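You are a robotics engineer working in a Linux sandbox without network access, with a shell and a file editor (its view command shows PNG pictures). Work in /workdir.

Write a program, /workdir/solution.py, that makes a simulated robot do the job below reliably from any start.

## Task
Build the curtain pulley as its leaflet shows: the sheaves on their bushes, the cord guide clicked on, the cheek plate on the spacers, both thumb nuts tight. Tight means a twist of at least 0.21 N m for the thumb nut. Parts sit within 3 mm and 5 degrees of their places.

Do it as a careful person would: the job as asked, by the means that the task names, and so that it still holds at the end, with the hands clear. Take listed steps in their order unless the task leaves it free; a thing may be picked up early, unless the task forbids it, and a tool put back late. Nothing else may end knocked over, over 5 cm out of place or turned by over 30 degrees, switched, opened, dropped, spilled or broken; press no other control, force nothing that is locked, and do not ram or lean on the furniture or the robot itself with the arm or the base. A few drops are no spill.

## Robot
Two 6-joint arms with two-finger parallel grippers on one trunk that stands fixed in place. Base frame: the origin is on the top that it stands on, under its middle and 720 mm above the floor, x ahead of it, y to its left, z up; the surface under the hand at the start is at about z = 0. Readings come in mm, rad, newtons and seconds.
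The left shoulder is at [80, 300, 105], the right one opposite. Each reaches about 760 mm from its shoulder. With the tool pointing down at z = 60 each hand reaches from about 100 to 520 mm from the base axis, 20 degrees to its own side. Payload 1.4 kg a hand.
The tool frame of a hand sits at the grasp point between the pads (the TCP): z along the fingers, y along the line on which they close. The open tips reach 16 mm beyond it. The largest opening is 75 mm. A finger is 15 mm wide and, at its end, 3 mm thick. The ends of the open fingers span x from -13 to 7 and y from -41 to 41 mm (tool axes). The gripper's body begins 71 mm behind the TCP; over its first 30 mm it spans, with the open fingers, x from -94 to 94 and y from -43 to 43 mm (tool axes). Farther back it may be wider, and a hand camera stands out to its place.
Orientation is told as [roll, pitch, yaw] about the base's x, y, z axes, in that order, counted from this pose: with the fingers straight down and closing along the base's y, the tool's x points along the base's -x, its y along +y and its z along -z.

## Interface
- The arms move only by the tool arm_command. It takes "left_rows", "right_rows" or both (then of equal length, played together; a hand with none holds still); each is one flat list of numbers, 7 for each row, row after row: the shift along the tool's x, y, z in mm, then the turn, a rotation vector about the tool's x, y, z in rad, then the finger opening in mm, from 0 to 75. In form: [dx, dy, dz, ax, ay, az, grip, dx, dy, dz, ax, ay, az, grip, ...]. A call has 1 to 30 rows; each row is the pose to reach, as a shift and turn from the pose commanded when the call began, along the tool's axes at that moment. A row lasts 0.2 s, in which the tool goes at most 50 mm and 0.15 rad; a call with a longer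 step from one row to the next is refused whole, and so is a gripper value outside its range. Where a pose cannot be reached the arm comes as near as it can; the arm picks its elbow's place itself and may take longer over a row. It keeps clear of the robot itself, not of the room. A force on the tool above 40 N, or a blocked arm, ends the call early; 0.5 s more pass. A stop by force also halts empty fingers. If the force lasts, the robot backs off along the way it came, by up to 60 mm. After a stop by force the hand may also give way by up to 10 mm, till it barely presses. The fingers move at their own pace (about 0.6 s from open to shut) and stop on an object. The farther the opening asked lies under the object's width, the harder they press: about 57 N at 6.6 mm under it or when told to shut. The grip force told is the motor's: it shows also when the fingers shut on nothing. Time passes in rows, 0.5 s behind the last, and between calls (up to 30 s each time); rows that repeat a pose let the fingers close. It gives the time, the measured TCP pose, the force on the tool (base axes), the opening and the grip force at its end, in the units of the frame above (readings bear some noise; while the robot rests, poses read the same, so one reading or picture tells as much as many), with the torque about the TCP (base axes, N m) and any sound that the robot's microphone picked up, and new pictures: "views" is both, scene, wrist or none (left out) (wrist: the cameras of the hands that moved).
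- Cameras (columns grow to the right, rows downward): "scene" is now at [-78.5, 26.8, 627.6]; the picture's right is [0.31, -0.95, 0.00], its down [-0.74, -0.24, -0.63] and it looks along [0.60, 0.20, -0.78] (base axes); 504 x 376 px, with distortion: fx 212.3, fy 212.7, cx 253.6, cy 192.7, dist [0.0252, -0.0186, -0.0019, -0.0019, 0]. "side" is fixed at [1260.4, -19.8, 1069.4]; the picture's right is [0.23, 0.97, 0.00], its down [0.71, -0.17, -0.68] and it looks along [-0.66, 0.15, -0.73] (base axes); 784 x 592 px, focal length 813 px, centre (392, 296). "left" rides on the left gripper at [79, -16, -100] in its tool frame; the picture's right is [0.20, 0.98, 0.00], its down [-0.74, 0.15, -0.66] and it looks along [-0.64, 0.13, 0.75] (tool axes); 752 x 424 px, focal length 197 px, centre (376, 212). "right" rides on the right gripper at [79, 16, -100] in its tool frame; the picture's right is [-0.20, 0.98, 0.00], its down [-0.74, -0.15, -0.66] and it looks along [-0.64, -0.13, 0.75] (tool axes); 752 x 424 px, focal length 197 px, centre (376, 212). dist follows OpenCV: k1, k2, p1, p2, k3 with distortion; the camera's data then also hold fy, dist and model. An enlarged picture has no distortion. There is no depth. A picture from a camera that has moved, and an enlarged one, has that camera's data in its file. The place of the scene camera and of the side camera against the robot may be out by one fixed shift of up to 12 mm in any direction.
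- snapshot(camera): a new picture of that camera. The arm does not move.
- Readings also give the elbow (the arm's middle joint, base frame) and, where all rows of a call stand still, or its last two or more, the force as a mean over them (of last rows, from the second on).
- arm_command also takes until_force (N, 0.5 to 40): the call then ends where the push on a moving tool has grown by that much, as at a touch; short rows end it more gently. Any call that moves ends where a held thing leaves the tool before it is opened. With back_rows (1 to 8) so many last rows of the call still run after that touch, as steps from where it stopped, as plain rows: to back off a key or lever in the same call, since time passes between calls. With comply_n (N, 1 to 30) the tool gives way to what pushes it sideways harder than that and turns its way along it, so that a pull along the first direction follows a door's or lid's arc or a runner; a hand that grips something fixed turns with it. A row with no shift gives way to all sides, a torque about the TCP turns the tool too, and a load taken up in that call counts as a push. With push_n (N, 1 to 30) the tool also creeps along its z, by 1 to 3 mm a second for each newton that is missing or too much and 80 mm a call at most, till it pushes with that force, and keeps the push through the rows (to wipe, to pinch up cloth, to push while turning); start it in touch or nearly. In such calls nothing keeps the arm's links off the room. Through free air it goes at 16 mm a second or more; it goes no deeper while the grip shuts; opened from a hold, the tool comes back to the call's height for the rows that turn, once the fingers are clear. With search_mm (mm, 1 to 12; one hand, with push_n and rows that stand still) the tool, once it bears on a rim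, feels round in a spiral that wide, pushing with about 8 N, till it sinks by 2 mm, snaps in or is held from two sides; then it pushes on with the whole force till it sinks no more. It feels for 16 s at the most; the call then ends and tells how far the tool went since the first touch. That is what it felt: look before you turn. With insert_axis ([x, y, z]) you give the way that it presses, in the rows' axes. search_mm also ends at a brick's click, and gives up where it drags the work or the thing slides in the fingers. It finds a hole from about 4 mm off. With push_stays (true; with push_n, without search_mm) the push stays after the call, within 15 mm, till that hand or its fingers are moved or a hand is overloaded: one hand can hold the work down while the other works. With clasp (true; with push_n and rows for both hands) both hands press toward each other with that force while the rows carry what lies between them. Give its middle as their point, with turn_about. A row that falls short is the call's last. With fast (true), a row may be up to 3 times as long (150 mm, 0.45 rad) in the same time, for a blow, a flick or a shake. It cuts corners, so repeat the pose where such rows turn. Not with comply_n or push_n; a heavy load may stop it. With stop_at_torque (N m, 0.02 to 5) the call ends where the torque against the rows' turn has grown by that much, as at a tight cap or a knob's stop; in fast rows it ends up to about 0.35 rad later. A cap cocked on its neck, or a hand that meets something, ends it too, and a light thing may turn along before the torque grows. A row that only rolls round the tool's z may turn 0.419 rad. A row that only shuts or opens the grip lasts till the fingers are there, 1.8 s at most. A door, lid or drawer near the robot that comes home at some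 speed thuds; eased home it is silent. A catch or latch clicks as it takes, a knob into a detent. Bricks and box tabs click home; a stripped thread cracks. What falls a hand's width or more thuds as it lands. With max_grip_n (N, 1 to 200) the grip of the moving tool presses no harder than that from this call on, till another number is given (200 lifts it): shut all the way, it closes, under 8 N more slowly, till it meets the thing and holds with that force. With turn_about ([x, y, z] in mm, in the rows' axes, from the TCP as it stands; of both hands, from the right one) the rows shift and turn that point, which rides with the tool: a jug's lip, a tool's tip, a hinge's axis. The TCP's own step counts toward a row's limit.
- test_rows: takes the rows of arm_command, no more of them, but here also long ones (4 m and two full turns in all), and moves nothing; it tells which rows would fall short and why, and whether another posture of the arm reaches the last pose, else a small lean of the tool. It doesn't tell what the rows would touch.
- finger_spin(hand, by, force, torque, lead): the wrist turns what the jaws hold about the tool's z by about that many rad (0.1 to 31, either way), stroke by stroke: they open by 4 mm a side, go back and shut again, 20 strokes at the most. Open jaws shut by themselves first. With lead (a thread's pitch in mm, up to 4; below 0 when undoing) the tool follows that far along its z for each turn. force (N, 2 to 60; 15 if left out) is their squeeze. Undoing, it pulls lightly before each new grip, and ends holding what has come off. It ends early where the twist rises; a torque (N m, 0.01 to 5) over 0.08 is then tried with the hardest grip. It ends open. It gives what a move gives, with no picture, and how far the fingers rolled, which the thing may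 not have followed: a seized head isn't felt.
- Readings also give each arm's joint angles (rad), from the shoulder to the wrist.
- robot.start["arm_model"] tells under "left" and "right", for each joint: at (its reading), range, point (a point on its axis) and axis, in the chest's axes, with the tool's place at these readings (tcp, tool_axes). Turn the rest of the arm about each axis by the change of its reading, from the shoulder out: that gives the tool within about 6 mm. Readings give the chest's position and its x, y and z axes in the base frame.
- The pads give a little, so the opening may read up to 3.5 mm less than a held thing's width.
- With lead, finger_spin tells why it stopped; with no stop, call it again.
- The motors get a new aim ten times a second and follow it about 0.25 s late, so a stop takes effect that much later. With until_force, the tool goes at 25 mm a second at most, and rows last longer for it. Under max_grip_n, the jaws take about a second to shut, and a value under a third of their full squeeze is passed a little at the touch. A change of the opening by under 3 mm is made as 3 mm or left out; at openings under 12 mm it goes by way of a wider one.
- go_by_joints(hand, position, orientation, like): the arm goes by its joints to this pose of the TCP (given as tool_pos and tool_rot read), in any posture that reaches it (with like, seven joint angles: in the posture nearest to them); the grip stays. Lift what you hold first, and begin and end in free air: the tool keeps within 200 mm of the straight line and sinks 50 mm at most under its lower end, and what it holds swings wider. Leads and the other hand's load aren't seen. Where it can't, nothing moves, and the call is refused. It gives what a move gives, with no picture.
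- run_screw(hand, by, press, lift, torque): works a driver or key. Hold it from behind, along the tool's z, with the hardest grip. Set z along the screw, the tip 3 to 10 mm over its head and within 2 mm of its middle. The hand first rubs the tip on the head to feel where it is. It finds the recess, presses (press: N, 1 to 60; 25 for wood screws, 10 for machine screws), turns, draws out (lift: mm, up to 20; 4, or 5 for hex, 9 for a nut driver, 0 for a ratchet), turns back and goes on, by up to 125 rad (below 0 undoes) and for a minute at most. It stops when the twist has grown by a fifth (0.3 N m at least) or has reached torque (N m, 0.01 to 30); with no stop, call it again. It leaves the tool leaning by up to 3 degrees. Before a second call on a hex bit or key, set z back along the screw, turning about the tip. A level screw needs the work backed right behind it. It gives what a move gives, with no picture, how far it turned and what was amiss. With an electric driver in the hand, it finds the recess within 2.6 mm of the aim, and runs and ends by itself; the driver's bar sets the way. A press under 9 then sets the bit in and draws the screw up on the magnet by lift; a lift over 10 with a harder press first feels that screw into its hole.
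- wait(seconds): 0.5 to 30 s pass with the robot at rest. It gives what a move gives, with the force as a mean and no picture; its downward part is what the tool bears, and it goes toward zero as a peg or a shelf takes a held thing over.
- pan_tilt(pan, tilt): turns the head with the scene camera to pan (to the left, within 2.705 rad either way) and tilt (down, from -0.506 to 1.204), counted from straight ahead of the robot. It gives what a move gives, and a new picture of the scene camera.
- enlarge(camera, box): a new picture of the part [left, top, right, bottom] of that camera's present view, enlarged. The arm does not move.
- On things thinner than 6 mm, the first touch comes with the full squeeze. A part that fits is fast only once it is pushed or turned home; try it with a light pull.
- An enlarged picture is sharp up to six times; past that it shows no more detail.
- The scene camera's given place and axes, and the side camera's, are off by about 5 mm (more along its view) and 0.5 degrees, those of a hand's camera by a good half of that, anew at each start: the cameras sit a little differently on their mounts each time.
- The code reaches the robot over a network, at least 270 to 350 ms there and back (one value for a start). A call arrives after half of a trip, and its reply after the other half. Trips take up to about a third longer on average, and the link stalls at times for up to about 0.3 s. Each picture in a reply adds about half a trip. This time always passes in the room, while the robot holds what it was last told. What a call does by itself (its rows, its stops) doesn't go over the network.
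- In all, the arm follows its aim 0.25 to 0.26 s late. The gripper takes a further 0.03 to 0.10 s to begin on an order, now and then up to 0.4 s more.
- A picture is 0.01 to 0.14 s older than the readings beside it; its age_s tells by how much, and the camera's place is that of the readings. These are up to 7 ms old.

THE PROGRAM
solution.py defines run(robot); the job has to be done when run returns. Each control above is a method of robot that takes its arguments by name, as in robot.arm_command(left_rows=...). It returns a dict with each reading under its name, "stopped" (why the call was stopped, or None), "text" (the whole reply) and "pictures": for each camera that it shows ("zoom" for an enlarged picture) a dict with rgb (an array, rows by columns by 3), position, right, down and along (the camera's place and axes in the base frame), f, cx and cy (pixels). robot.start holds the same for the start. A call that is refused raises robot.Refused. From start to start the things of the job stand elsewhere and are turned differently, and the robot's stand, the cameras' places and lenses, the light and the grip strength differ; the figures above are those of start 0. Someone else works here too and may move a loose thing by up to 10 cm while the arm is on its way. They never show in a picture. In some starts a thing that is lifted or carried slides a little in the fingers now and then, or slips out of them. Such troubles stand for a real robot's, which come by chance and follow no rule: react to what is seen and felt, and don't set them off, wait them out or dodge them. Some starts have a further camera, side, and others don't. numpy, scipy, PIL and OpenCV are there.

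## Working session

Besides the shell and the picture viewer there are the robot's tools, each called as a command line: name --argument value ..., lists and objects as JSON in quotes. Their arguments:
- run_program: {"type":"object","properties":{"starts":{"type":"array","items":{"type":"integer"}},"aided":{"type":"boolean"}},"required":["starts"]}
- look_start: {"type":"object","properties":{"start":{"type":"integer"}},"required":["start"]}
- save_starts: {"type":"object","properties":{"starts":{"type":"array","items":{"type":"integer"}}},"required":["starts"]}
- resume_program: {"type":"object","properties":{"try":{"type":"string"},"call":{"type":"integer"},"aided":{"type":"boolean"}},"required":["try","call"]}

Start 0 reads:
clock: 0.0
left_tool_pos: [397.8, 296.9, 111.7]
left_tool_rot: [-0.003, 0.021, 0.0]
left_contact_force: [-0.4, -0.5, -0.2]
left_ft_torque: [0.0, -0.02, -0.02]
left_finger_gap: 75.0
left_gripper_force: 0.0
left_joint angles: [0.007, 0.45, 0.0, 1.326, 1.386, 1.567, 0.005]
left_elbow: [195.0, 299.1, 343.1]
right_tool_pos: [397.9, -297.4, 121.3]
right_tool_rot: [0.002, 0.028, -0.002]
right_contact_force: [-0.3, 0.7, -0.6]
right_ft_torque: [0.01, -0.01, 0.0]
right_finger_gap: 75.0
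right_gripper_force: 0.0
right_joint angles: [0.005, 0.459, 0.0, 1.278, 1.433, 1.569, 0.009]
right_elbow: [197.0, -298.8, 341.8]
chest position: [-0.1, -0.1, 105.0]
chest axes: [[1.0, 0.0, 0.0], [0.0, 1.0, 0.0], [0.0, 0.0, 1.0]]
head pan, tilt: [0.318, 0.892]
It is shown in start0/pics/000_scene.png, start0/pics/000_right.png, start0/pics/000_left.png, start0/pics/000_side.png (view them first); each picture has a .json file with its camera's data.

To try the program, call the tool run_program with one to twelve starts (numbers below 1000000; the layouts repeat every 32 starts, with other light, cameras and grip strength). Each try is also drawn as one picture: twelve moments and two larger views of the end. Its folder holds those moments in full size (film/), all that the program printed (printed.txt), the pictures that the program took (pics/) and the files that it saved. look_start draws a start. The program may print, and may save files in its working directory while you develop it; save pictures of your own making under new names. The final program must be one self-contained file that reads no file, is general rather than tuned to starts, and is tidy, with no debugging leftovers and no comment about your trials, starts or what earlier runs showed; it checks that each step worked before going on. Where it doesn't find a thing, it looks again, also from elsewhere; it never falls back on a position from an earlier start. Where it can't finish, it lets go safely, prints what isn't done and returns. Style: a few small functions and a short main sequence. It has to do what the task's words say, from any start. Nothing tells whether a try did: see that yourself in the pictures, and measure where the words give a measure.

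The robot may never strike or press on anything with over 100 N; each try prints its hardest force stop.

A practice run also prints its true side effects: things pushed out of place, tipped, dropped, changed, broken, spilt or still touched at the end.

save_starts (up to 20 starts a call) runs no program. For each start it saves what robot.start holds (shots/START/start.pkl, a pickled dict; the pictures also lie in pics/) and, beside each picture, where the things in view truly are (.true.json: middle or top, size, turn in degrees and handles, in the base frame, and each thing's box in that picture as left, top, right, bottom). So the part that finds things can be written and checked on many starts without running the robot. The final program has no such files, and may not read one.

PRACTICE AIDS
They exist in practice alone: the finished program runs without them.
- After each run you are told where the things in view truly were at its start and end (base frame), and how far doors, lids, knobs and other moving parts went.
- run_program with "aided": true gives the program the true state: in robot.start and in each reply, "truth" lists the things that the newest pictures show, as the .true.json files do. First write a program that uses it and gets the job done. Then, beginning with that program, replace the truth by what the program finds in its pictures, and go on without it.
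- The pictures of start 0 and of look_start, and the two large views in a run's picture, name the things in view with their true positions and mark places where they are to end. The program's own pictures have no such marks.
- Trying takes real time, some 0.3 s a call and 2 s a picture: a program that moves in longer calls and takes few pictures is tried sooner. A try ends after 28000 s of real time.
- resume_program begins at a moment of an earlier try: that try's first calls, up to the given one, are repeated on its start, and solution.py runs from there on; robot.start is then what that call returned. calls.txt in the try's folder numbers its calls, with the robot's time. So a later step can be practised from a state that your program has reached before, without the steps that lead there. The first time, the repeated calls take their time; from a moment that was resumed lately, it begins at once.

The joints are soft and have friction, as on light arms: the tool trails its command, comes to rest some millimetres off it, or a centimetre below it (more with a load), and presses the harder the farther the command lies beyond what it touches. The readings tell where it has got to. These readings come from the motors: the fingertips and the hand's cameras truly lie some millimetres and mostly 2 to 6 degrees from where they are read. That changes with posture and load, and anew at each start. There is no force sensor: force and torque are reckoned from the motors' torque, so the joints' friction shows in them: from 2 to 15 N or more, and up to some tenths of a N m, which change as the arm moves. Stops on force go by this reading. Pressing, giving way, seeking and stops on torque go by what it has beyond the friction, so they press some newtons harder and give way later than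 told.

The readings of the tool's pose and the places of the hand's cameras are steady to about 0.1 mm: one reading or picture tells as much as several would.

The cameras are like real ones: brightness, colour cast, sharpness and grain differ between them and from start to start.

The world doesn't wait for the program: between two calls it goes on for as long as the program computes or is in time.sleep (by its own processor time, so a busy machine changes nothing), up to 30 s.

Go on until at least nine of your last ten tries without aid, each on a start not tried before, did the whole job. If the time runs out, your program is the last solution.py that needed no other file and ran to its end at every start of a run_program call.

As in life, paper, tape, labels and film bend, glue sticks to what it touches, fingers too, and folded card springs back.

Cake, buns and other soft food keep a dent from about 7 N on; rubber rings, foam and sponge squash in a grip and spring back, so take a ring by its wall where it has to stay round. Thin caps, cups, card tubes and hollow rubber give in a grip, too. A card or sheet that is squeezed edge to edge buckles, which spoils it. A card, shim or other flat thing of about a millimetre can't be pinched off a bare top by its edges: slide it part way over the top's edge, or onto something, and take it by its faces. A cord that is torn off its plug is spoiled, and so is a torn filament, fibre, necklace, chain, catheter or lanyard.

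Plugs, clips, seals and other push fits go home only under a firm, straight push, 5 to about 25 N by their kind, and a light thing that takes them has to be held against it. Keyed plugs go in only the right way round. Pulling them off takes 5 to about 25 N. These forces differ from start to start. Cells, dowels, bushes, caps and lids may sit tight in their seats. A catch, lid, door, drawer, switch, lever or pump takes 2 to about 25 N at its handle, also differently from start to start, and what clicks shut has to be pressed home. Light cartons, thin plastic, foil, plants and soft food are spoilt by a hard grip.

```bash
cd /workdir; ls -laR . | head -50; cat start0/pics/*.json; nproc; free -g; python3 --version
```

```text
.:
total 16
drwxr-xr-x  4 agent agent 4096 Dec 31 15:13 .
drwxr-xr-x 22 root  root  4096 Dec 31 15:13 ..
drwxr-xr-x  2 agent agent 4096 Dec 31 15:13 pics
drwxr-xr-x  3 agent agent 4096 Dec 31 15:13 start0

./pics:
total 8
drwxr-xr-x 2 agent agent 4096 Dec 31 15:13 .
drwxr-xr-x 4 agent agent 4096 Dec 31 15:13 ..

./start0:
total 12
drwxr-xr-x 3 agent agent 4096 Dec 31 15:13 .
drwxr-xr-x 4 agent agent 4096 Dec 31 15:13 ..
drwxr-xr-x 2 agent agent 4096 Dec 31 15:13 pics

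./start0/pics:
total 1884
drwxr-xr-x 2 agent agent   4096 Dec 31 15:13 .
drwxr-xr-x 3 agent agent   4096 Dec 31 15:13 ..
-rw-r--r-- 1 agent agent    193 Jan  1  1970 000_left.json
-rw-r--r-- 1 agent agent 456507 Jan  1  1970 000_left.png
-rw-r--r-- 1 agent agent    197 Jan  1  1970 000_right.json
-rw-r--r-- 1 agent agent 469608 Jan  1  1970 000_right.png
-rw-r--r-- 1 agent agent    270 Jan  1  1970 000_scene.json
-rw-r--r-- 1 agent agent 325620 Jan  1  1970 000_scene.png
-rw-r--r-- 1 agent agent    194 Jan  1  1970 000_side.json
-rw-r--r-- 1 agent agent 646792 Jan  1  1970 000_side.png
{"position": [321.3, 282.1, 214.1], "right": [-0.2023, 0.9793, 0.001], "down": [0.7527, 0.1549, 0.6399], "along": [0.6265, 0.1302, -0.7684], "f": 197.2, "cx": 376.0, "cy": 212.0, "age_s": 0.05}{"position": [323.6, -281.7, 223.8], "right": [0.2052, 0.9787, -0.0051], "down": [0.7565, -0.1553, 0.6353], "along": [0.621, -0.1343, -0.7722], "f": 197.2, "cx": 376.0, "cy": 212.0, "age_s": 0.043}{"position": [-78.5, 26.8, 627.6], "right": [0.3121, -0.95, 0.0], "down": [-0.739, -0.2428, -0.6284], "along": [0.597, 0.1961, -0.7779], "f": 212.3, "cx": 253.6, "cy": 192.7, "fy": 212.7, "dist": [0.0252, -0.0186, -0.0019, -0.0019, 0], "model": "radial", "age_s": 0.043}{"position": [1260.4, -19.8, 1069.4], "right": [0.2266, 0.974, 0.0], "down": [0.7145, -0.1662, -0.6796], "along": [-0.6619, 0.154, -0.7336], "f": 813.3, "cx": 392.0, "cy": 296.0, "age_s": 0.041}2
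               total        used        free      shared  buff/cache   available
Mem:               3           0           3           0           0           3
Swap:              0           0           0
Python 3.13.15
```

View /workdir/start0/pics/000_scene.png

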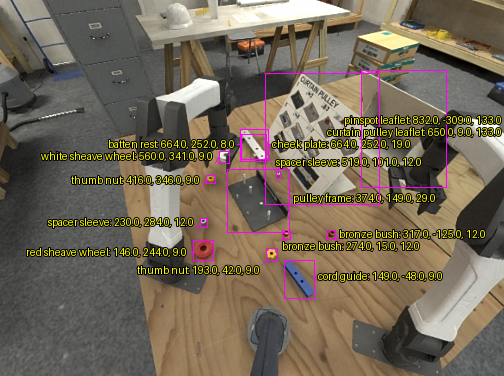

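View /workdir/start0/pics/000_side.png

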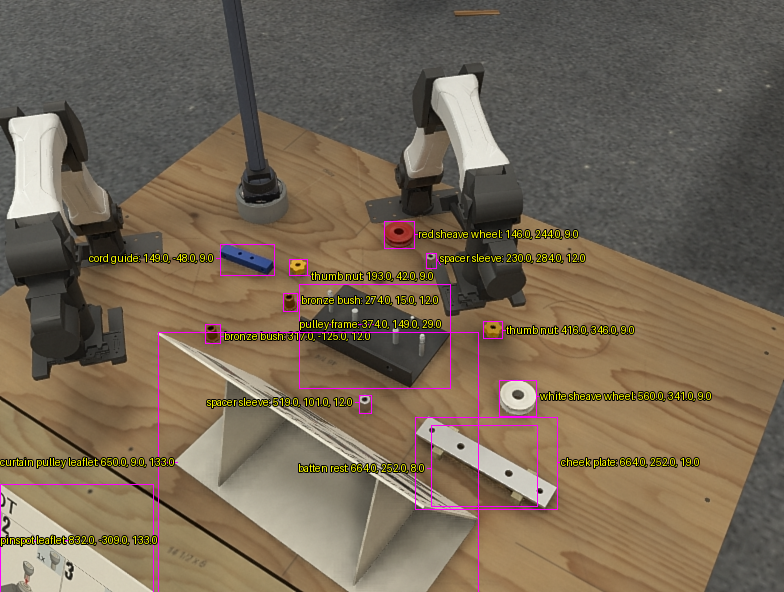

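View /workdir/start0/pics/000_left.png

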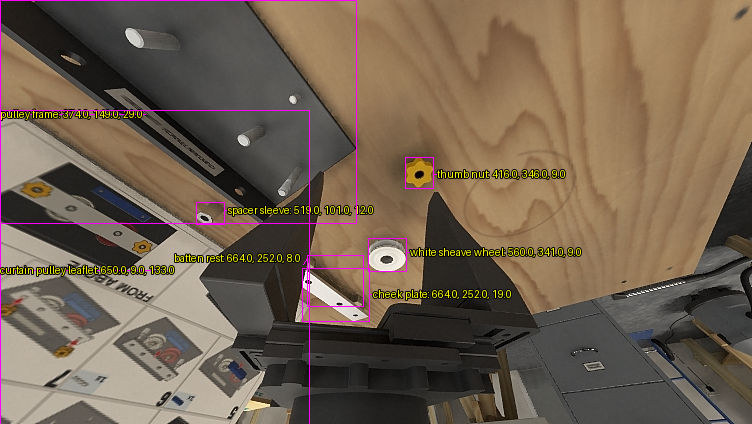

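View /workdir/start0/pics/000_right.png

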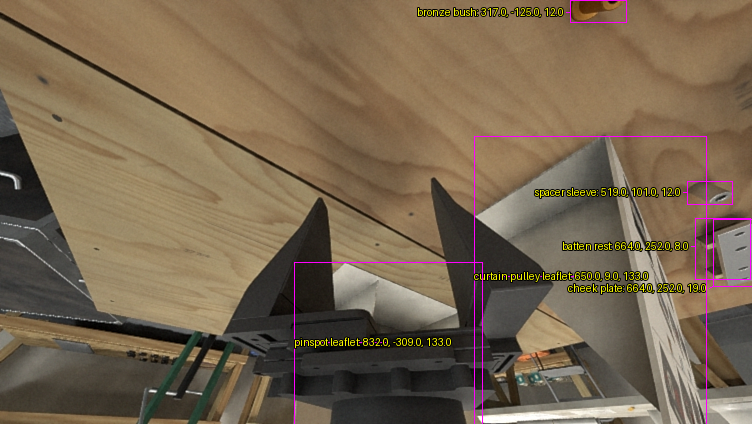

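save_starts --starts '[0,1,2,3,4,5,6,7,8,9,10,11,12,13,14,15]'

```text
shots/0: start.pkl, pics/000_scene.true.json, pics/000_right.true.json, pics/000_left.true.json, pics/000_side.true.json
shots/1: start.pkl, pics/000_scene.true.json, pics/000_right.true.json, pics/000_left.true.json, pics/000_side.true.json
shots/2: start.pkl, pics/000_scene.true.json, pics/000_right.true.json, pics/000_left.true.json, pics/000_side.true.json
shots/3: start.pkl, pics/000_scene.true.json, pics/000_right.true.json, pics/000_left.true.json, pics/000_side.true.json
shots/4: start.pkl, pics/000_scene.true.json, pics/000_right.true.json, pics/000_left.true.json, pics/000_side.true.json
shots/5: start.pkl, pics/000_scene.true.json, pics/000_right.true.json, pics/000_left.true.json, pics/000_side.true.json
shots/6: start.pkl, pics/000_scene.true.json, pics/000_right.true.json, pics/000_left.true.json, pics/000_side.true.json
shots/7: start.pkl, pics/000_scene.true.json, pics/000_right.true.json, pics/000_left.true.json, pics/000_side.true.json
shots/8: start.pkl, pics/000_scene.true.json, pics/000_right.true.json, pics/000_left.true.json, pics/000_side.true.json
shots/9: start.pkl, pics/000_scene.true.json, pics/000_right.true.json, pics/000_left.true.json, pics/000_side.true.json
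shots/10: start.pkl, pics/000_scene.true.json, pics/000_right.true.json, pics/000_left.true.json, pics/000_side.true.json
shots/11: start.pkl, pics/000_scene.true.json, pics/000_right.true.json, pics/000_left.true.json, pics/000_side.true.json
shots/12: start.pkl, pics/000_scene.true.json, pics/000_right.true.json, pics/000_left.true.json, pics/000_side.true.json
shots/13: start.pkl, pics/000_scene.true.json, pics/000_right.true.json, pics/000_left.true.json, pics/000_side.true.json
shots/14: start.pkl, pics/000_scene.true.json, pics/000_right.true.json, pics/000_left.true.json, pics/000_side.true.json
shots/15: start.pkl, pics/000_scene.true.json, pics/000_right.true.json, pics/000_left.true.json, pics/000_side.true.json
```

save_starts --starts '[16,17,18,19,20,21,22,23,24,25,26,27,28,29,30,31]'

```text
shots/16: start.pkl, pics/000_scene.true.json, pics/000_right.true.json, pics/000_left.true.json, pics/000_side.true.json
shots/17: start.pkl, pics/000_scene.true.json, pics/000_right.true.json, pics/000_left.true.json, pics/000_side.true.json
shots/18: start.pkl, pics/000_scene.true.json, pics/000_right.true.json, pics/000_left.true.json, pics/000_side.true.json
shots/19: start.pkl, pics/000_scene.true.json, pics/000_right.true.json, pics/000_left.true.json, pics/000_side.true.json
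shots/20: start.pkl, pics/000_scene.true.json, pics/000_right.true.json, pics/000_left.true.json, pics/000_side.true.json
shots/21: start.pkl, pics/000_scene.true.json, pics/000_right.true.json, pics/000_left.true.json, pics/000_side.true.json
shots/22: start.pkl, pics/000_scene.true.json, pics/000_right.true.json, pics/000_left.true.json, pics/000_side.true.json
shots/23: start.pkl, pics/000_scene.true.json, pics/000_right.true.json, pics/000_left.true.json, pics/000_side.true.json
shots/24: start.pkl, pics/000_scene.true.json, pics/000_right.true.json, pics/000_left.true.json, pics/000_side.true.json
shots/25: start.pkl, pics/000_scene.true.json, pics/000_right.true.json, pics/000_left.true.json, pics/000_side.true.json
shots/26: start.pkl, pics/000_scene.true.json, pics/000_right.true.json, pics/000_left.true.json, pics/000_side.true.json
shots/27: start.pkl, pics/000_scene.true.json, pics/000_right.true.json, pics/000_left.true.json, pics/000_side.true.json
shots/28: start.pkl, pics/000_scene.true.json, pics/000_right.true.json, pics/000_left.true.json, pics/000_side.true.json
shots/29: start.pkl, pics/000_scene.true.json, pics/000_right.true.json, pics/000_left.true.json, pics/000_side.true.json
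shots/30: start.pkl, pics/000_scene.true.json, pics/000_right.true.json, pics/000_left.true.json, pics/000_side.true.json
shots/31: start.pkl, pics/000_scene.true.json, pics/000_right.true.json, pics/000_left.true.json, pics/000_side.true.json
```

```bash
cd /workdir; ls shots/0 shots/0/pics; cat shots/0/pics/000_scene.true.json; echo; python3 -c "
import pickle
s=pickle.load(open('shots/0/start.pkl','rb'))
for k,v in s.items():
    if k=='pictures':
        for c,p in v.items(): print(c,{a:(b.shape if a=='rgb' else b) for a,b in p.items()})
    else: print(k,v)
"; pip list 2>/dev/null
```

```text
shots/0:
pics
start.pkl

shots/0/pics:
000_left.json
000_left.png
000_left.true.json
000_right.json
000_right.png
000_right.true.json
000_scene.json
000_scene.png
000_scene.true.json
000_side.json
000_side.png
000_side.true.json
{"time_s": 0.0, "things": [{"name": "bronze bush", "centre": [317.0, -125.0, 12.0], "size": [26.0, 26.0, 24.0], "yaw": -137.0, "tilt": 0, "foot_top_z": [0.0, 24.0], "box": [326, 230, 335, 239]}, {"name": "red sheave wheel", "centre": [146.0, 244.0, 9.0], "size": [57.0, 57.0, 18.0], "yaw": -88.0, "tilt": 0, "foot_top_z": [0.0, 18.0], "box": [193, 240, 213, 260]}, {"name": "spacer sleeve", "centre": [230.0, 284.0, 12.0], "size": [18.0, 18.0, 24.0], "yaw": -103.0, "tilt": 0, "foot_top_z": [0.0, 24.0], "box": [200, 218, 207, 227]}, {"name": "bronze bush", "centre": [274.0, 15.0, 12.0], "size": [26.0, 26.0, 24.0], "yaw": -52.0, "tilt": 0, "foot_top_z": [0.0, 24.0], "box": [282, 230, 290, 239]}, {"name": "white sheave wheel", "centre": [560.0, 341.0, 9.0], "size": [57.0, 57.0, 18.0], "yaw": 157.0, "tilt": 0, "foot_top_z": [0.0, 18.0], "box": [219, 151, 229, 163]}, {"name": "spacer sleeve", "centre": [519.0, 101.0, 12.0], "size": [18.0, 18.0, 24.0], "yaw": -141.0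, "tilt": 0, "foot_top_z": [0.0, 24.0], "box": [276, 171, 280, 178]}, {"name": "cheek plate", "centre": [664.0, 252.0, 19.0], "size": [220.0, 38.0, 6.0], "yaw": -137.0, "tilt": 0, "foot_top_z": [16.0, 22.0], "box": [240, 129, 268, 161]}, {"name": "thumb nut", "centre": [416.0, 346.0, 9.0], "size": [31.0, 31.0, 18.0], "yaw": -106.0, "tilt": 0, "foot_top_z": [0.0, 18.0], "box": [206, 175, 215, 183]}, {"name": "thumb nut", "centre": [193.0, 42.0, 9.0], "size": [31.0, 31.0, 18.0], "yaw": 94.0, "tilt": 0, "foot_top_z": [0.0, 18.0], "box": [266, 248, 277, 260]}, {"name": "cord guide", "centre": [149.0, -48.0, 9.0], "size": [104.0, 18.0, 22.0], "yaw": -129.0, "tilt": 90, "foot_top_z": [0.0, 18.0], "box": [284, 260, 314, 298]}, {"name": "pulley frame", "centre": [374.0, 149.0, 29.0], "size": [220.0, 134.0, 58.0], "yaw": -135.0, "tilt": 0, "foot_top_z": [0.0, 58.0], "box": [227, 169, 289, 232]}, {"name": "batten rest", "centre": [664.0, 252.0, 8.0], "size": [155.0, 55.0, 16.0], "yaw": -137.0, "tilt": 0, "foot_top_z": [0.0, 16.0], "box": [241, 134, 266, 159]}, {"name": "curtain pulley leaflet", "centre": [650.0, 9.0, 133.0], "size": [420.0, 193.0, 265.0], "yaw": -139.0, "tilt": 0, "foot_top_z": [0.0, 265.0], "box": [265, 73, 379, 204]}, {"name": "pinspot leaflet", "centre": [832.0, -309.0, 133.0], "size": [420.0, 193.0, 265.0], "yaw": 45.0, "tilt": 0, "foot_top_z": [0.0, 265.0], "box": [361, 70, 446, 187]}]}
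stopped None
text clock: 0.0
left_tool_pos: [397.8, 296.9, 111.7]
left_tool_rot: [-0.003, 0.021, 0.0]
left_contact_force: [-0.4, -0.5, -0.2]
left_ft_torque: [0.0, -0.02, -0.02]
left_finger_gap: 75.0
left_gripper_force: 0.0
left_joint angles: [0.007, 0.45, 0.0, 1.326, 1.386, 1.567, 0.005]
left_elbow: [195.0, 299.1, 343.1]
right_tool_pos: [397.9, -297.4, 121.3]
right_tool_rot: [0.002, 0.028, -0.002]
right_contact_force: [-0.3, 0.7, -0.6]
right_ft_torque: [0.01, -0.01, 0.0]
right_finger_gap: 75.0
right_gripper_force: 0.0
right_joint angles: [0.005, 0.459, 0.0, 1.278, 1.433, 1.569, 0.009]
right_elbow: [197.0, -298.8, 341.8]
chest position: [-0.1, -0.1, 105.0]
chest axes: [[1.0, 0.0, 0.0], [0.0, 1.0, 0.0], [0.0, 0.0, 1.0]]
head pan, tilt: [0.318, 0.892]
clock 0.0
left_tool_pos [397.8, 296.9, 111.7]
left_tool_rot [-0.003, 0.021, 0.0]
left_contact_force [-0.4, -0.5, -0.2]
left_ft_torque [0.0, -0.02, -0.02]
left_finger_gap 75.0
left_gripper_force 0.0
left_joint angles [0.007, 0.45, 0.0, 1.326, 1.386, 1.567, 0.005]
left_elbow [195.0, 299.1, 343.1]
right_tool_pos [397.9, -297.4, 121.3]
right_tool_rot [0.002, 0.028, -0.002]
right_contact_force [-0.3, 0.7, -0.6]
right_ft_torque [0.01, -0.01, 0.0]
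right_finger_gap 75.0
right_gripper_force 0.0
right_joint angles [0.005, 0.459, 0.0, 1.278, 1.433, 1.569, 0.009]
right_elbow [197.0, -298.8, 341.8]
chest position [-0.1, -0.1, 105.0]
chest axes [[1.0, 0.0, 0.0], [0.0, 1.0, 0.0], [0.0, 0.0, 1.0]]
head pan, tilt [0.318, 0.892]
scene {'position': array([-78.5,  26.8, 627.6]), 'right': array([ 0.3121, -0.95  ,  0.    ]), 'down': array([-0.739 , -0.2428, -0.6284]), 'along': array([ 0.597 ,  0.1961, -0.7779]), 'f': 212.3, 'cx': 253.6, 'cy': 192.7, 'fy': 212.7, 'dist': array([ 0.0252, -0.0186, -0.0019, -0.0019,  0.    ]), 'model': 'radial', 'age_s': 0.043, 'rgb': (376, 504, 3)}
right {'position': array([ 323.6, -281.7,  223.8]), 'right': array([ 0.2052,  0.9787, -0.0051]), 'down': array([ 0.7565, -0.1553,  0.6353]), 'along': array([ 0.621 , -0.1343, -0.7722]), 'f': 197.2, 'cx': 376.0, 'cy': 212.0, 'age_s': 0.043, 'rgb': (424, 752, 3)}
left {'position': array([321.3, 282.1, 214.1]), 'right': array([-0.2023,  0.9793,  0.001 ]), 'down': array([0.7527, 0.1549, 0.6399]), 'along': array([ 0.6265,  0.1302, -0.7684]), 'f': 197.2, 'cx': 376.0, 'cy': 212.0, 'age_s': 0.05, 'rgb': (424, 752, 3)}
side {'position': array([1260.4,  -19.8, 1069.4]), 'right': array([0.2266, 0.974 , 0.    ]), 'down': array([ 0.7145, -0.1662, -0.6796]), 'along': array([-0.6619,  0.154 , -0.7336]), 'f': 813.3, 'cx': 392.0, 'cy': 296.0, 'age_s': 0.041, 'rgb': (592, 784, 3)}
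arm_model {'left': {'at': [0.00663, 0.45047, 0.0, 1.32715, 1.38562, 1.56748, 0.00611], 'range': [[-2.58309, 3.01942], [-1.53589, 2.05949], [0.0, 0.0], [0.03491, 3.05433], [-1.53589, 1.53589], [0.03491, 3.10669], [-2.05949, 2.05949]], 'point': [[60.0, 300.0, -40.9], [80.0, 299.8, 0.0], [80.0, 299.8, 0.0], [194.9, 299.1, 237.7], [447.0, 297.4, 246.1], [484.9, 297.2, 171.3], [444.7, 297.3, 136.8]], 'axis': [[0.0, 0.0, -1.0], [0.0066, 1.0, 0.0], [0.0, 0.0, 0.0], [0.0066, 1.0, 0.0], [0.0066, 1.0, 0.0], [0.9997, -0.0066, -0.0217], [0.0217, 0.0033, 0.9998]], 'slides': [False, False, False, False, False, False, False], 'tcp': [397.8, 296.9, 6.8], 'tool_axes': [[-0.9998, 0.0005, 0.0217], [0.0005, 1.0, -0.0033], [-0.0217, -0.0033, -0.9998]]}, 'right': {'at': [0.00576, 0.45955, 0.0, 1.27758, 1.43292, 1.5694, 0.00838], 'range': [[-2.58309, 3.01942], [-1.53589, 2.05949], [0.0, 0.0], [0.03491, 3.05433], [-1.53589, 1.53589], [0.03491, 3.10669], [-2.05949, 2.05949]], 'point': [[60.0, -300.0, -40.9], [80.0, -299.9, 0.0], [80.0, -299.9, 0.0], [197.1, -299.2, 236.6], [448.6, -297.7, 255.3], [486.0, -297.5, 180.2], [445.5, -297.7, 146.0]], 'axis': [[0.0, 0.0, 1.0], [-0.0058, 1.0, 0.0], [0.0, 0.0, 0.0], [-0.0058, 1.0, 0.0], [-0.0058, 1.0, 0.0], [-0.9996, -0.0058, 0.0284], [-0.0284, 0.0012, -0.9996]], 'slides': [False, False, False, False, False, False, False], 'tcp': [397.8, -297.4, 16.3], 'tool_axes': [[-0.9996, 0.0025, 0.0284], [0.0025, 1.0, 0.0011], [-0.0284, 0.0012, -0.9996]]}}
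```

```bash
cd /workdir; mkdir -p dev; cat > dev/load.py <<'E'
import pickle, json, glob, numpy as np
def start(i): return pickle.load(open(f'/workdir/shots/{i}/start.pkl','rb'))
def truth(i):
    out={}
    for f in sorted(glob.glob(f'/workdir/shots/{i}/pics/*.true.json')):
        for t in json.load(open(f))['things']:
            out[(t['name'],tuple(t['centre']))]=t
    return sorted(out.values(),key=lambda t:t['name'])
E
cd dev; python3 -c "
from load import *
for i in range(32):
    s=start(i); T=truth(i)
    fr=[t for t in T if t['name']=='pulley frame'][0]
    print(i,list(s['pictures']),s['head pan, tilt'],'frame',fr['centre'],fr['size'],fr['yaw'], len(T), [ (t['name'][:6],t['size']) for t in T if 'sheave' in t['name']])
import collections
c=collections.Counter()
for i in range(32):
    for t in truth(i): c[(t['name'],tuple(t['size']),t['tilt'])]+=1
for k in sorted(c): print(k,c[k])
"; python3 -c "
import cv2,scipy,numpy,PIL; print(cv2.__version__,scipy.__version__,numpy.__version__,PIL.__version__)"; python3 -c "import torch" ; python3 -c "import sklearn"; python3 -c "import matplotlib"; which gcc g++ cc
```

```text
0 ['scene', 'right', 'left', 'side'] [0.318, 0.892] frame [374.0, 149.0, 29.0] [220.0, 134.0, 58.0] -135.0 14 [('red sh', [57.0, 57.0, 18.0]), ('white ', [57.0, 57.0, 18.0])]
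1 ['scene', 'right', 'left', 'side'] [0.03, 0.817] frame [359.0, -30.0, 29.0] [220.0, 134.0, 58.0] -90.0 13 [('red sh', [57.0, 57.0, 18.0]), ('white ', [57.0, 57.0, 18.0])]
2 ['scene', 'right', 'left', 'side'] [0.115, 0.963] frame [339.0, 114.0, 29.0] [220.0, 134.0, 58.0] -135.0 13 [('red sh', [57.0, 57.0, 18.0]), ('white ', [57.0, 57.0, 18.0])]
3 ['scene', 'right', 'left', 'side'] [0.246, 0.949] frame [470.0, -59.0, 29.0] [220.0, 134.0, 58.0] -180.0 13 [('red sh', [57.0, 57.0, 18.0]), ('white ', [57.0, 57.0, 18.0])]
4 ['scene', 'right', 'left', 'side'] [0.155, 1.005] frame [359.0, -30.0, 29.0] [220.0, 134.0, 58.0] -90.0 13 [('red sh', [57.0, 57.0, 18.0]), ('white ', [57.0, 57.0, 18.0])]
5 ['scene', 'right', 'left', 'side'] [0.002, 1.021] frame [359.0, -30.0, 29.0] [220.0, 134.0, 58.0] -90.0 13 [('red sh', [57.0, 57.0, 18.0]), ('white ', [57.0, 57.0, 18.0])]
6 ['scene', 'right', 'left', 'side'] [0.649, 0.998] frame [339.0, 185.0, 29.0] [220.0, 134.0, 58.0] -135.0 14 [('red sh', [57.0, 57.0, 18.0]), ('white ', [57.0, 57.0, 18.0])]
7 ['scene', 'right', 'left', 'side'] [0.044, 1.052] frame [359.0, -30.0, 29.0] [220.0, 134.0, 58.0] -90.0 13 [('red sh', [57.0, 57.0, 18.0]), ('white ', [57.0, 57.0, 18.0])]
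8 ['scene', 'right', 'left', 'side'] [-0.063, 1.042] frame [359.0, -30.0, 29.0] [220.0, 134.0, 58.0] -90.0 13 [('red sh', [57.0, 57.0, 18.0]), ('white ', [57.0, 57.0, 18.0])]
9 ['scene', 'right', 'left', 'side'] [0.244, 1.016] frame [374.0, 149.0, 29.0] [220.0, 134.0, 58.0] -135.0 14 [('red sh', [57.0, 57.0, 18.0]), ('white ', [57.0, 57.0, 18.0])]
10 ['scene', 'right', 'left', 'side'] [0.187, 1.021] frame [359.0, 70.0, 29.0] [220.0, 134.0, 58.0] -90.0 13 [('red sh', [57.0, 57.0, 18.0]), ('white ', [57.0, 57.0, 18.0])]
11 ['scene', 'right', 'left', 'side'] [0.089, 1.127] frame [309.0, 20.0, 29.0] [220.0, 134.0, 58.0] -90.0 13 [('red sh', [57.0, 57.0, 18.0]), ('white ', [57.0, 57.0, 18.0])]
12 ['scene', 'right', 'left', 'side'] [0.464, 1.037] frame [374.0, 149.0, 29.0] [220.0, 134.0, 58.0] -135.0 13 [('red sh', [57.0, 57.0, 18.0]), ('white ', [57.0, 57.0, 18.0])]
13 ['scene', 'right', 'left', 'side'] [0.403, 0.951] frame [303.0, 149.0, 29.0] [220.0, 134.0, 58.0] -135.0 14 [('red sh', [57.0, 57.0, 18.0]), ('white ', [57.0, 57.0, 18.0])]
14 ['scene', 'right', 'left', 'side'] [-0.094, 1.0] frame [359.0, -130.0, 29.0] [220.0, 134.0, 58.0] -90.0 13 [('red sh', [57.0, 57.0, 18.0]), ('white ', [57.0, 57.0, 18.0])]
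15 ['scene', 'right', 'left', 'side'] [0.49, 0.866] frame [359.0, 170.0, 29.0] [220.0, 134.0, 58.0] -90.0 13 [('red sh', [57.0, 57.0, 18.0]), ('white ', [57.0, 57.0, 18.0])]
16 ['scene', 'right', 'left', 'side'] [0.234, 1.011] frame [339.0, 114.0, 29.0] [220.0, 134.0, 58.0] -135.0 14 [('red sh', [57.0, 57.0, 18.0]), ('white ', [57.0, 57.0, 18.0])]
17 ['scene', 'right', 'left', 'side'] [0.141, 0.934] frame [339.0, 185.0, 29.0] [220.0, 134.0, 58.0] -135.0 14 [('red sh', [57.0, 57.0, 18.0]), ('white ', [57.0, 57.0, 18.0])]
18 ['scene', 'right', 'left', 'side'] [-0.066, 0.951] frame [309.0, -80.0, 29.0] [220.0, 134.0, 58.0] -90.0 13 [('red sh', [57.0, 57.0, 18.0]), ('white ', [57.0, 57.0, 18.0])]
19 ['scene', 'right', 'left', 'side'] [0.035, 0.962] frame [359.0, -30.0, 29.0] [220.0, 134.0, 58.0] -90.0 13 [('red sh', [57.0, 57.0, 18.0]), ('white ', [57.0, 57.0, 18.0])]
20 ['scene', 'right', 'left', 'side'] [0.148, 1.042] frame [359.0, -30.0, 29.0] [220.0, 134.0, 58.0] -90.0 13 [('red sh', [57.0, 57.0, 18.0]), ('white ', [57.0, 57.0, 18.0])]
21 ['scene', 'right', 'left', 'side'] [0.002, 1.086] frame [303.0, 78.0, 29.0] [220.0, 134.0, 58.0] -135.0 14 [('red sh', [57.0, 57.0, 18.0]), ('white ', [57.0, 57.0, 18.0])]
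22 ['scene', 'right', 'left', 'side'] [0.211, 0.941] frame [374.0, 149.0, 29.0] [220.0, 134.0, 58.0] -135.0 14 [('red sh', [57.0, 57.0, 18.0]), ('white ', [57.0, 57.0, 18.0])]
23 ['scene', 'right', 'left', 'side'] [0.007, 0.939] frame [359.0, -130.0, 29.0] [220.0, 134.0, 58.0] -90.0 13 [('red sh', [57.0, 57.0, 18.0]), ('white ', [57.0, 57.0, 18.0])]
24 ['scene', 'right', 'left', 'side'] [0.003, 0.846] frame [359.0, -30.0, 29.0] [220.0, 134.0, 58.0] -90.0 13 [('red sh', [57.0, 57.0, 18.0]), ('white ', [57.0, 57.0, 18.0])]
25 ['scene', 'right', 'left', 'side'] [-0.12, 1.079] frame [359.0, -130.0, 29.0] [220.0, 134.0, 58.0] -90.0 13 [('red sh', [57.0, 57.0, 18.0]), ('white ', [57.0, 57.0, 18.0])]
4.12.0 1.16.1 2.3.5 12.3.0Traceback (most recent call last):
  File "<string>", line 5, in <module>
    fr=[t for t in T if t['name']=='pulley frame'][0]
       ~~~~~~~~~~~~~~~~~~~~~~~~~~~~~~~~~~~~~~~~~~~^^^
IndexError: list index out of range
Traceback (most recent call last):
  File "<string>", line 1, in <module>
    import torch
ModuleNotFoundError: No module named 'torch'
Traceback (most recent call last):
  File "<string>", line 1, in <module>
    import sklearn
ModuleNotFoundError: No module named 'sklearn'
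Traceback (most recent call last):
  File "<string>", line 1, in <module>
    import matplotlib
ModuleNotFoundError: No module named 'matplotlib'
which: no gcc in (/usr/local/sbin:/usr/local/bin:/usr/sbin:/usr/bin:/sbin:/bin)
which: no g++ in (/usr/local/sbin:/usr/local/bin:/usr/sbin:/usr/bin:/sbin:/bin)
which: no cc in (/usr/local/sbin:/usr/local/bin:/usr/sbin:/usr/bin:/sbin:/bin)
```

```bash
cd /workdir/dev; python3 -c "
from load import *
for i in range(26,32):
    s=start(i); T=truth(i)
    print(i,list(s['pictures']),s['head pan, tilt'],[(t['centre'],t['yaw']) for t in T if t['name']=='pulley frame'],len(T))
import collections
c=collections.Counter()
for i in range(32):
    for t in truth(i): c[(t['name'],tuple(t['size']),t['tilt'])]+=1
for k in sorted(c): print(k,c[k])
"
cat > layouts.py <<'E'
from load import *
import cv2
W=330
sheet=np.full((4*W,8*W,3),255,np.uint8)
col={'bronze bush':(40,90,150),'red sheave wheel':(0,0,230),'white sheave wheel':(160,160,160),'spacer sleeve':(200,0,200),'thumb nut':(0,190,240),'cord guide':(230,50,0),'pulley frame':(30,30,30),'cheek plate':(120,160,120)}
for i in range(32):
    im=np.full((W,W,3),255,np.uint8)
    P=lambda x,y:(int(W/2-y*W/1300),int(W-20-(x+100)*W/1300))
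    for t in truth(i):
        c=t['centre'];s=t['size'];a=np.radians(t['yaw'])
        pts=[P(c[0]+u*s[0]/2*np.cos(a)-v*s[1]/2*np.sin(a),c[1]+u*s[0]/2*np.sin(a)+v*s[1]/2*np.cos(a)) for u,v in((1,1),(1,-1),(-1,-1),(-1,1))]
        if t['name'] in col: cv2.fillPoly(im,[np.array(pts)],col[t['name']])
        else: cv2.polylines(im,[np.array(pts)],True,(0,150,0))
    for y in(300,-300,0): cv2.circle(im,P(60 if y else 0,y),8,(0,0,0))
    cv2.putText(im,str(i),(5,20),0,.7,(0,0,0),2); cv2.rectangle(im,(0,0),(W-1,W-1),(0,0,0))
    sheet[i//8*W:i//8*W+W,i%8*W:i%8*W+W]=im
cv2.imwrite('layouts.png',cv2.resize(sheet,None,fx=.75,fy=.75,interpolation=cv2.INTER_AREA))
E
python3 layouts.py
```

```text
26 ['scene', 'right', 'left', 'side'] [0.229, 1.025] [] 12
27 ['scene', 'right', 'left', 'side'] [-0.005, 1.047] [([359.0, -30.0, 29.0], -90.0)] 13
28 ['scene', 'right', 'left', 'side'] [0.157, 1.026] [([374.0, 149.0, 29.0], -135.0)] 14
29 ['scene', 'right', 'left', 'side'] [0.082, 1.093] [([339.0, 114.0, 29.0], -135.0)] 14
30 ['scene', 'right', 'left', 'side'] [0.166, 0.965] [([359.0, -30.0, 29.0], -90.0)] 13
31 ['scene', 'right', 'left', 'side'] [0.014, 1.045] [([303.0, 78.0, 29.0], -135.0)] 14
('batten rest', (155.0, 55.0, 16.0), 0) 30
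('bronze bush', (26.0, 26.0, 24.0), 0) 64
('cheek plate', (220.0, 38.0, 6.0), 0) 32
('cord guide', (104.0, 18.0, 22.0), 90) 32
('curtain pulley leaflet', (420.0, 193.0, 265.0), 0) 32
('pinspot leaflet', (420.0, 193.0, 265.0), 0) 13
('pulley frame', (220.0, 134.0, 58.0), 0) 31
('red sheave wheel', (57.0, 57.0, 18.0), 0) 32
('spacer sleeve', (18.0, 18.0, 24.0), 0) 64
('thumb nut', (31.0, 31.0, 18.0), 0) 64
('white sheave wheel', (57.0, 57.0, 18.0), 0) 32
```

View /workdir/dev/layouts.png

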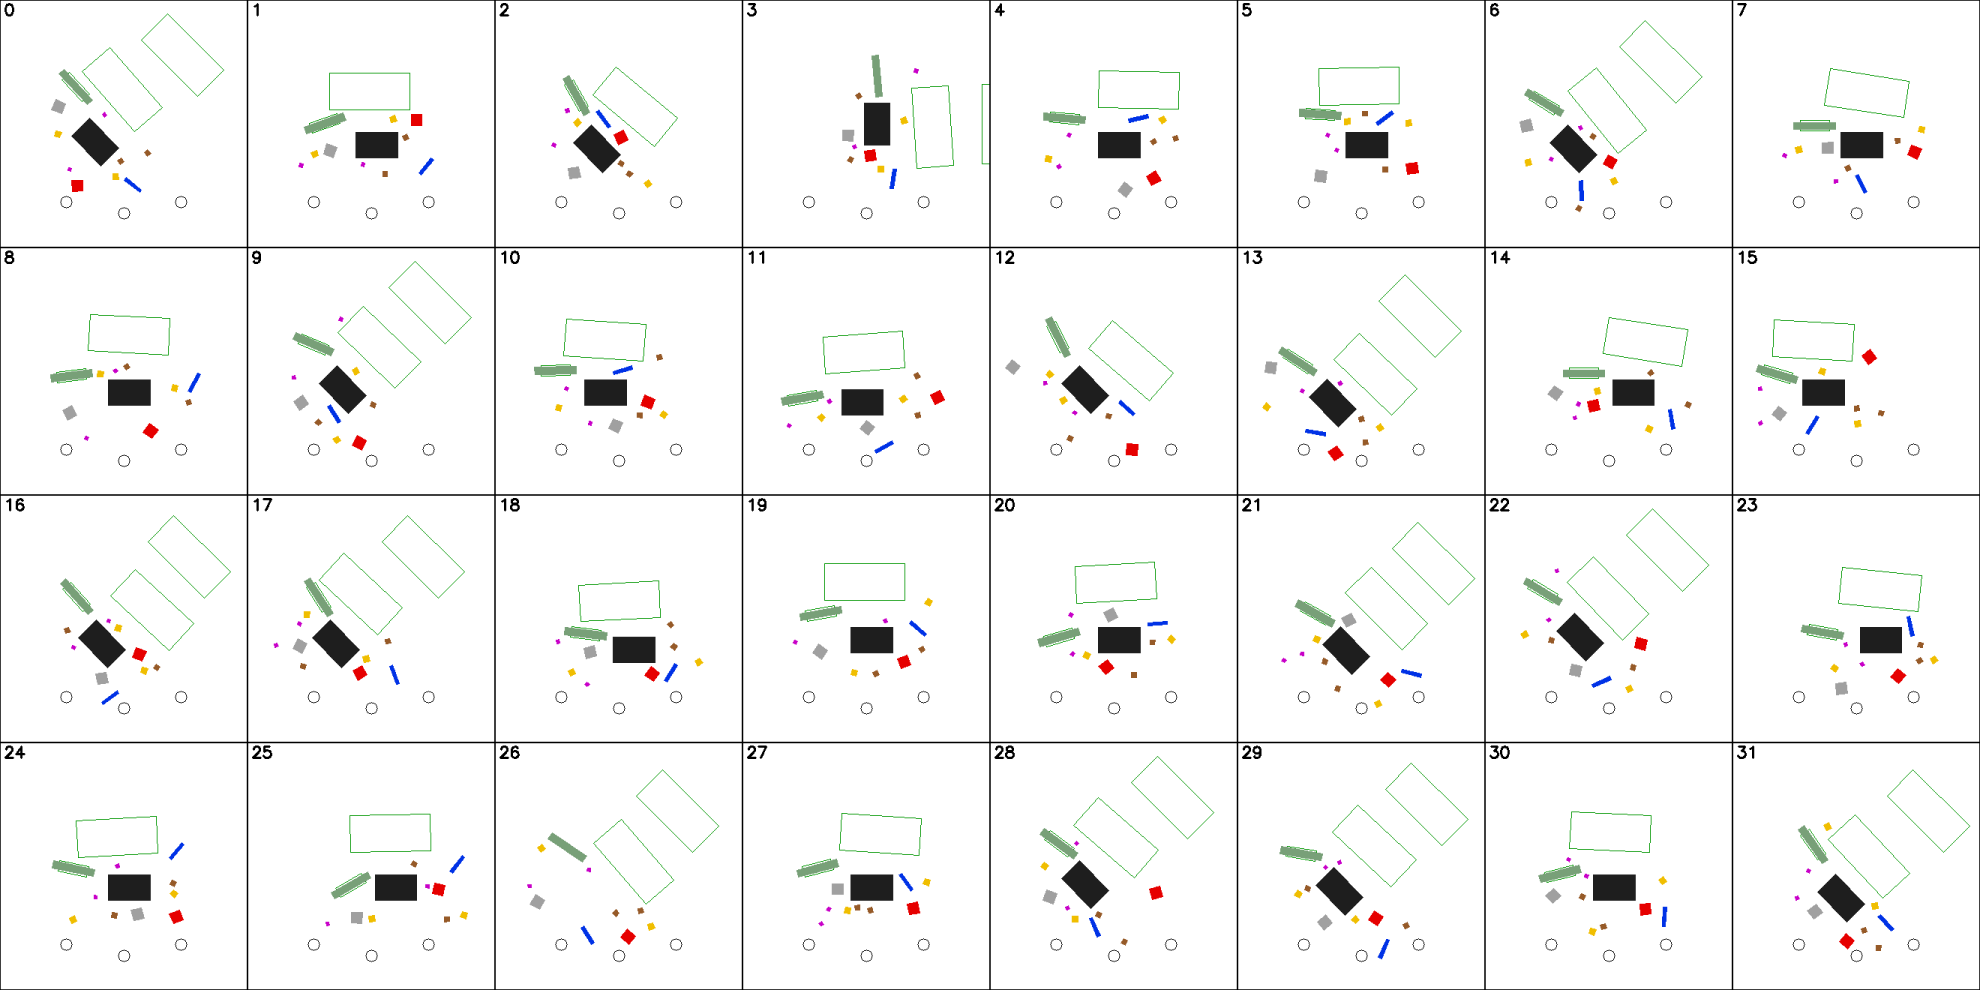

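```bash
cd /workdir; cat > solution.py <<'E'
import numpy as np, cv2
def proj(p,X):
    d=np.array(X,float)-p['position']; z=d@p['along']
    return p['cx']+p['f']*(d@p['right'])/z, p['cy']+p['f']*(d@p['down'])/z
def run(robot):
    T=robot.start['truth']
    print(T)
    p=robot.start['pictures']['scene']
    for t in T:
        if t['name'] in('curtain pulley leaflet','pulley frame'):
            u,v=proj(p,t['centre'])
            for w in (70,40):
                r=robot.enlarge(camera='scene',box=[int(u-w),int(v-w*.75),int(u+w),int(v+w*.75)])
                z=r['pictures']['zoom']; print({k:(x.shape if k=='rgb' else x) for k,x in z.items()}); print(r['text'][:1500] if w==70 else '')
    p=robot.start['pictures']['side']
    for t in T:
        if t['name'] in('pulley frame','cord guide','cheek plate'):
            u,v=proj(p,t['centre']);w=90
            r=robot.enlarge(camera='side',box=[int(u-w),int(v-w*.75),int(u+w),int(v+w*.75)])
E
```

```text
(no output)
```

run_program --starts '[1]' --aided true

```text
start 1: the program ran to its end; ended at 4 s after 7 calls; force stops 0; side effects: none; picture: runs/003_start1/film.png
truly, at the start (base frame, mm): bronze bush middle [400.0, -181.0, 12.0], turned -150.0 degrees; red sheave wheel middle [491.0, -238.0, 9.0], turned -179.0 degrees; spacer sleeve middle [252.0, 368.0, 12.0], turned 77.0 degrees; bronze bush middle [208.0, -73.0, 12.0], turned -90.0 degrees; white sheave wheel middle [329.0, 215.0, 9.0], turned -19.0 degrees; spacer sleeve middle [256.0, 43.0, 12.0], turned 79.0 degrees; cheek plate middle [473.0, 244.0, 19.0], turned -71.0 degrees; thumb nut middle [311.0, 296.0, 9.0], turned 111.0 degrees; thumb nut middle [496.0, -115.0, 9.0], turned 20.0 degrees; cord guide middle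 [246.0, -288.0, 9.0], turned 141.0 degrees; batten rest middle [473.0, 244.0, 8.0], turned -71.0 degrees; pulley frame middle [359.0, -30.0, 29.0], turned -90.0 degrees; curtain pulley leaflet middle [640.0, 9.0, 133.0], turned -90.0 degrees
truly, at the end (base frame, mm): bronze bush middle [400.0, -181.0, 12.0], turned -150.0 degrees; red sheave wheel middle [491.0, -238.0, 9.0], turned -179.0 degrees; spacer sleeve middle [252.0, 368.0, 12.0], turned 77.0 degrees; bronze bush middle [208.0, -73.0, 12.0], turned -90.0 degrees; white sheave wheel middle [329.0, 215.0, 9.0], turned -19.0 degrees; spacer sleeve middle [256.0, 43.0, 12.0], turned 79.0 degrees; cheek plate middle [473.0, 244.0, 19.0], turned -71.0 degrees; thumb nut middle [311.0, 296.0, 9.0], turned 111.0 degrees; thumb nut middle [496.0, -115.0, 9.0], turned 20.0 degrees; cord guide middle [246.0, -288.0, 9.0], turned 141.0 degrees; batten rest middle [473.0, 244.0, 8.0], turned -71.0 degrees; pulley frame middle [359.0, -30.0, 29.0], turned -90.0 degrees; curtain pulley leaflet middle [640.0, 9.0, 133.0], turned -90.0 degrees
.0]}, {'name': 'bronze bush', 'centre': [208.0, -73.0, 12.0], 'size': [26.0, 26.0, 24.0], 'yaw': -90.0, 'tilt': 0, 'foot_top_z': [0.0, 24.0]}, {'name': 'white sheave wheel', 'centre': [329.0, 215.0, 9.0], 'size': [57.0, 57.0, 18.0], 'yaw': -19.0, 'tilt': 0, 'foot_top_z': [0.0, 18.0]}, {'name': 'spacer sleeve', 'centre': [256.0, 43.0, 12.0], 'size': [18.0, 18.0, 24.0], 'yaw': 79.0, 'tilt': 0, 'foot_top_z': [0.0, 24.0]}, {'name': 'cheek plate', 'centre': [473.0, 244.0, 19.0], 'size': [220.0, 38.0, 6.0], 'yaw': -71.0, 'tilt': 0, 'foot_top_z': [16.0, 22.0]}, {'name': 'thumb nut', 'centre': [311.0, 296.0, 9.0], 'size': [31.0, 31.0, 18.0], 'yaw': 111.0, 'tilt': 0, 'foot_top_z': [0.0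, 18.0]}, {'name': 'thumb nut', 'centre': [496.0, -115.0, 9.0], 'size': [31.0, 31.0, 18.0], 'yaw': 20.0, 'tilt': 0, 'foot_top_z': [0.0, 18.0]}, {'name': 'cord guide', 'centre': [246.0, -288.0, 9.0], 'size': [104.0, 18.0, 22.0], 'yaw': 141.0, 'tilt': 90, 'foot_top_z': [0.0, 18.0]}, {'name': 'batten rest', 'centre': [473.0, 244.0, 8.0], 'size': [155.0, 55.0, 16.0], 'yaw': -71.0, 'tilt': 0, 'foot_top_z': [0.0, 16.0]}, {'name': 'pulley frame', 'centre': [359.0, -30.0, 29.0], 'size': [220.0, 134.0, 58.0], 'yaw': -90.0, 'tilt': 0, 'foot_top_z': [0.0, 58.0]}, {'name': 'curtain pulley leaflet', 'centre': [640.0, 9.0, 133.0], 'size': [420.0, 193.0, 265.0], 'yaw': -90.0, 'tilt': 0, 'foot_top_z': [0.0, 265.0]}]
{'position': array([-69.6,   2.7, 634.2]), 'right': array([ 0.0299, -0.9996,  0.    ]), 'down': array([-0.7284, -0.0218, -0.6849]), 'along': array([ 0.6845,  0.0205, -0.7287]), 'f': 798.8, 'cx': 203.5, 'cy': 77.7, 'age_s': 0.021, 'rgb': (376, 504, 3)}
3.59 times; it has an f, cx and cy of its own
{'position': array([-69.6,   2.7, 634.2]), 'right': array([ 0.0299, -0.9996,  0.    ]), 'down': array([-0.7284, -0.0218, -0.6849]), 'along': array([ 0.6845,  0.0205, -0.7287]), 'f': 1398.2, 'cx': 167.7, 'cy': -2.2, 'age_s': 0.022, 'rgb': (376, 504, 3)}

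{'position': array([-69.6,   2.7, 634.2]), 'right': array([ 0.0299, -0.9996,  0.    ]), 'down': array([-0.7284, -0.0218, -0.6849]), 'along': array([ 0.6845,  0.0205, -0.7287]), 'f': 802.3, 'cx': 239.1, 'cy': 353.3, 'age_s': 0.042, 'rgb': (376, 504, 3)}
3.61 times; it has an f, cx and cy of its own
{'position': array([-69.6,   2.7, 634.2]), 'right': array([ 0.0299, -0.9996,  0.    ]), 'down': array([-0.7284, -0.0218, -0.6849]), 'along': array([ 0.6845,  0.0205, -0.7287]), 'f': 1402.2, 'cx': 230.2, 'cy': 474.6, 'age_s': 0.03, 'rgb': (376, 504, 3)}
```

```bash
cd /workdir; ls runs/003_start1 runs/003_start1/pics; cat runs/003_start1/calls.txt; cat > dev/sheet.py <<'E'
import sys, cv2, numpy as np
def sheet(files,out,cols=2,w=None):
    ims=[cv2.imread(f) if isinstance(f,str) else f for f in files]
    w=w or max(i.shape[1] for i in ims)
    ims=[cv2.resize(i,(w,int(i.shape[0]*w/i.shape[1])),interpolation=cv2.INTER_AREA if i.shape[1]>w else cv2.INTER_CUBIC) for i in ims]
    h=max(i.shape[0] for i in ims)
    rows=(len(ims)+cols-1)//cols
    S=np.zeros((rows*h,cols*w,3),np.uint8)
    for k,i in enumerate(ims):
        if isinstance(files[k],str): cv2.putText(i,files[k].split('/')[-1][:-4],(3,14),0,.45,(0,255,0),1)
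        S[k//cols*h:k//cols*h+i.shape[0],k%cols*w:k%cols*w+w]=i
    cv2.imwrite(out,S)
if __name__=='__main__':
    sheet(sys.argv[3:],'/workdir/dev/s.png',int(sys.argv[1]),int(sys.argv[2]) or None)
E
python3 dev/sheet.py 2 760 runs/003_start1/pics/*zoom.png
```

```text
runs/003_start1:
calls.txt
film
film.png
pics
printed.txt
solution.py

runs/003_start1/pics:
000_left.json
000_left.png
000_right.json
000_right.png
000_scene.json
000_scene.png
000_side.json
000_side.png
001_zoom.json
001_zoom.png
002_zoom.json
002_zoom.png
003_zoom.json
003_zoom.png
004_zoom.json
004_zoom.png
005_zoom.json
005_zoom.png
006_zoom.json
006_zoom.png
007_zoom.json
007_zoom.png
1 0.2 s enlarge
2 0.7 s enlarge
3 1.2 s enlarge
4 1.8 s enlarge
5 2.3 s enlarge
6 2.8 s enlarge
7 3.3 s enlarge
```

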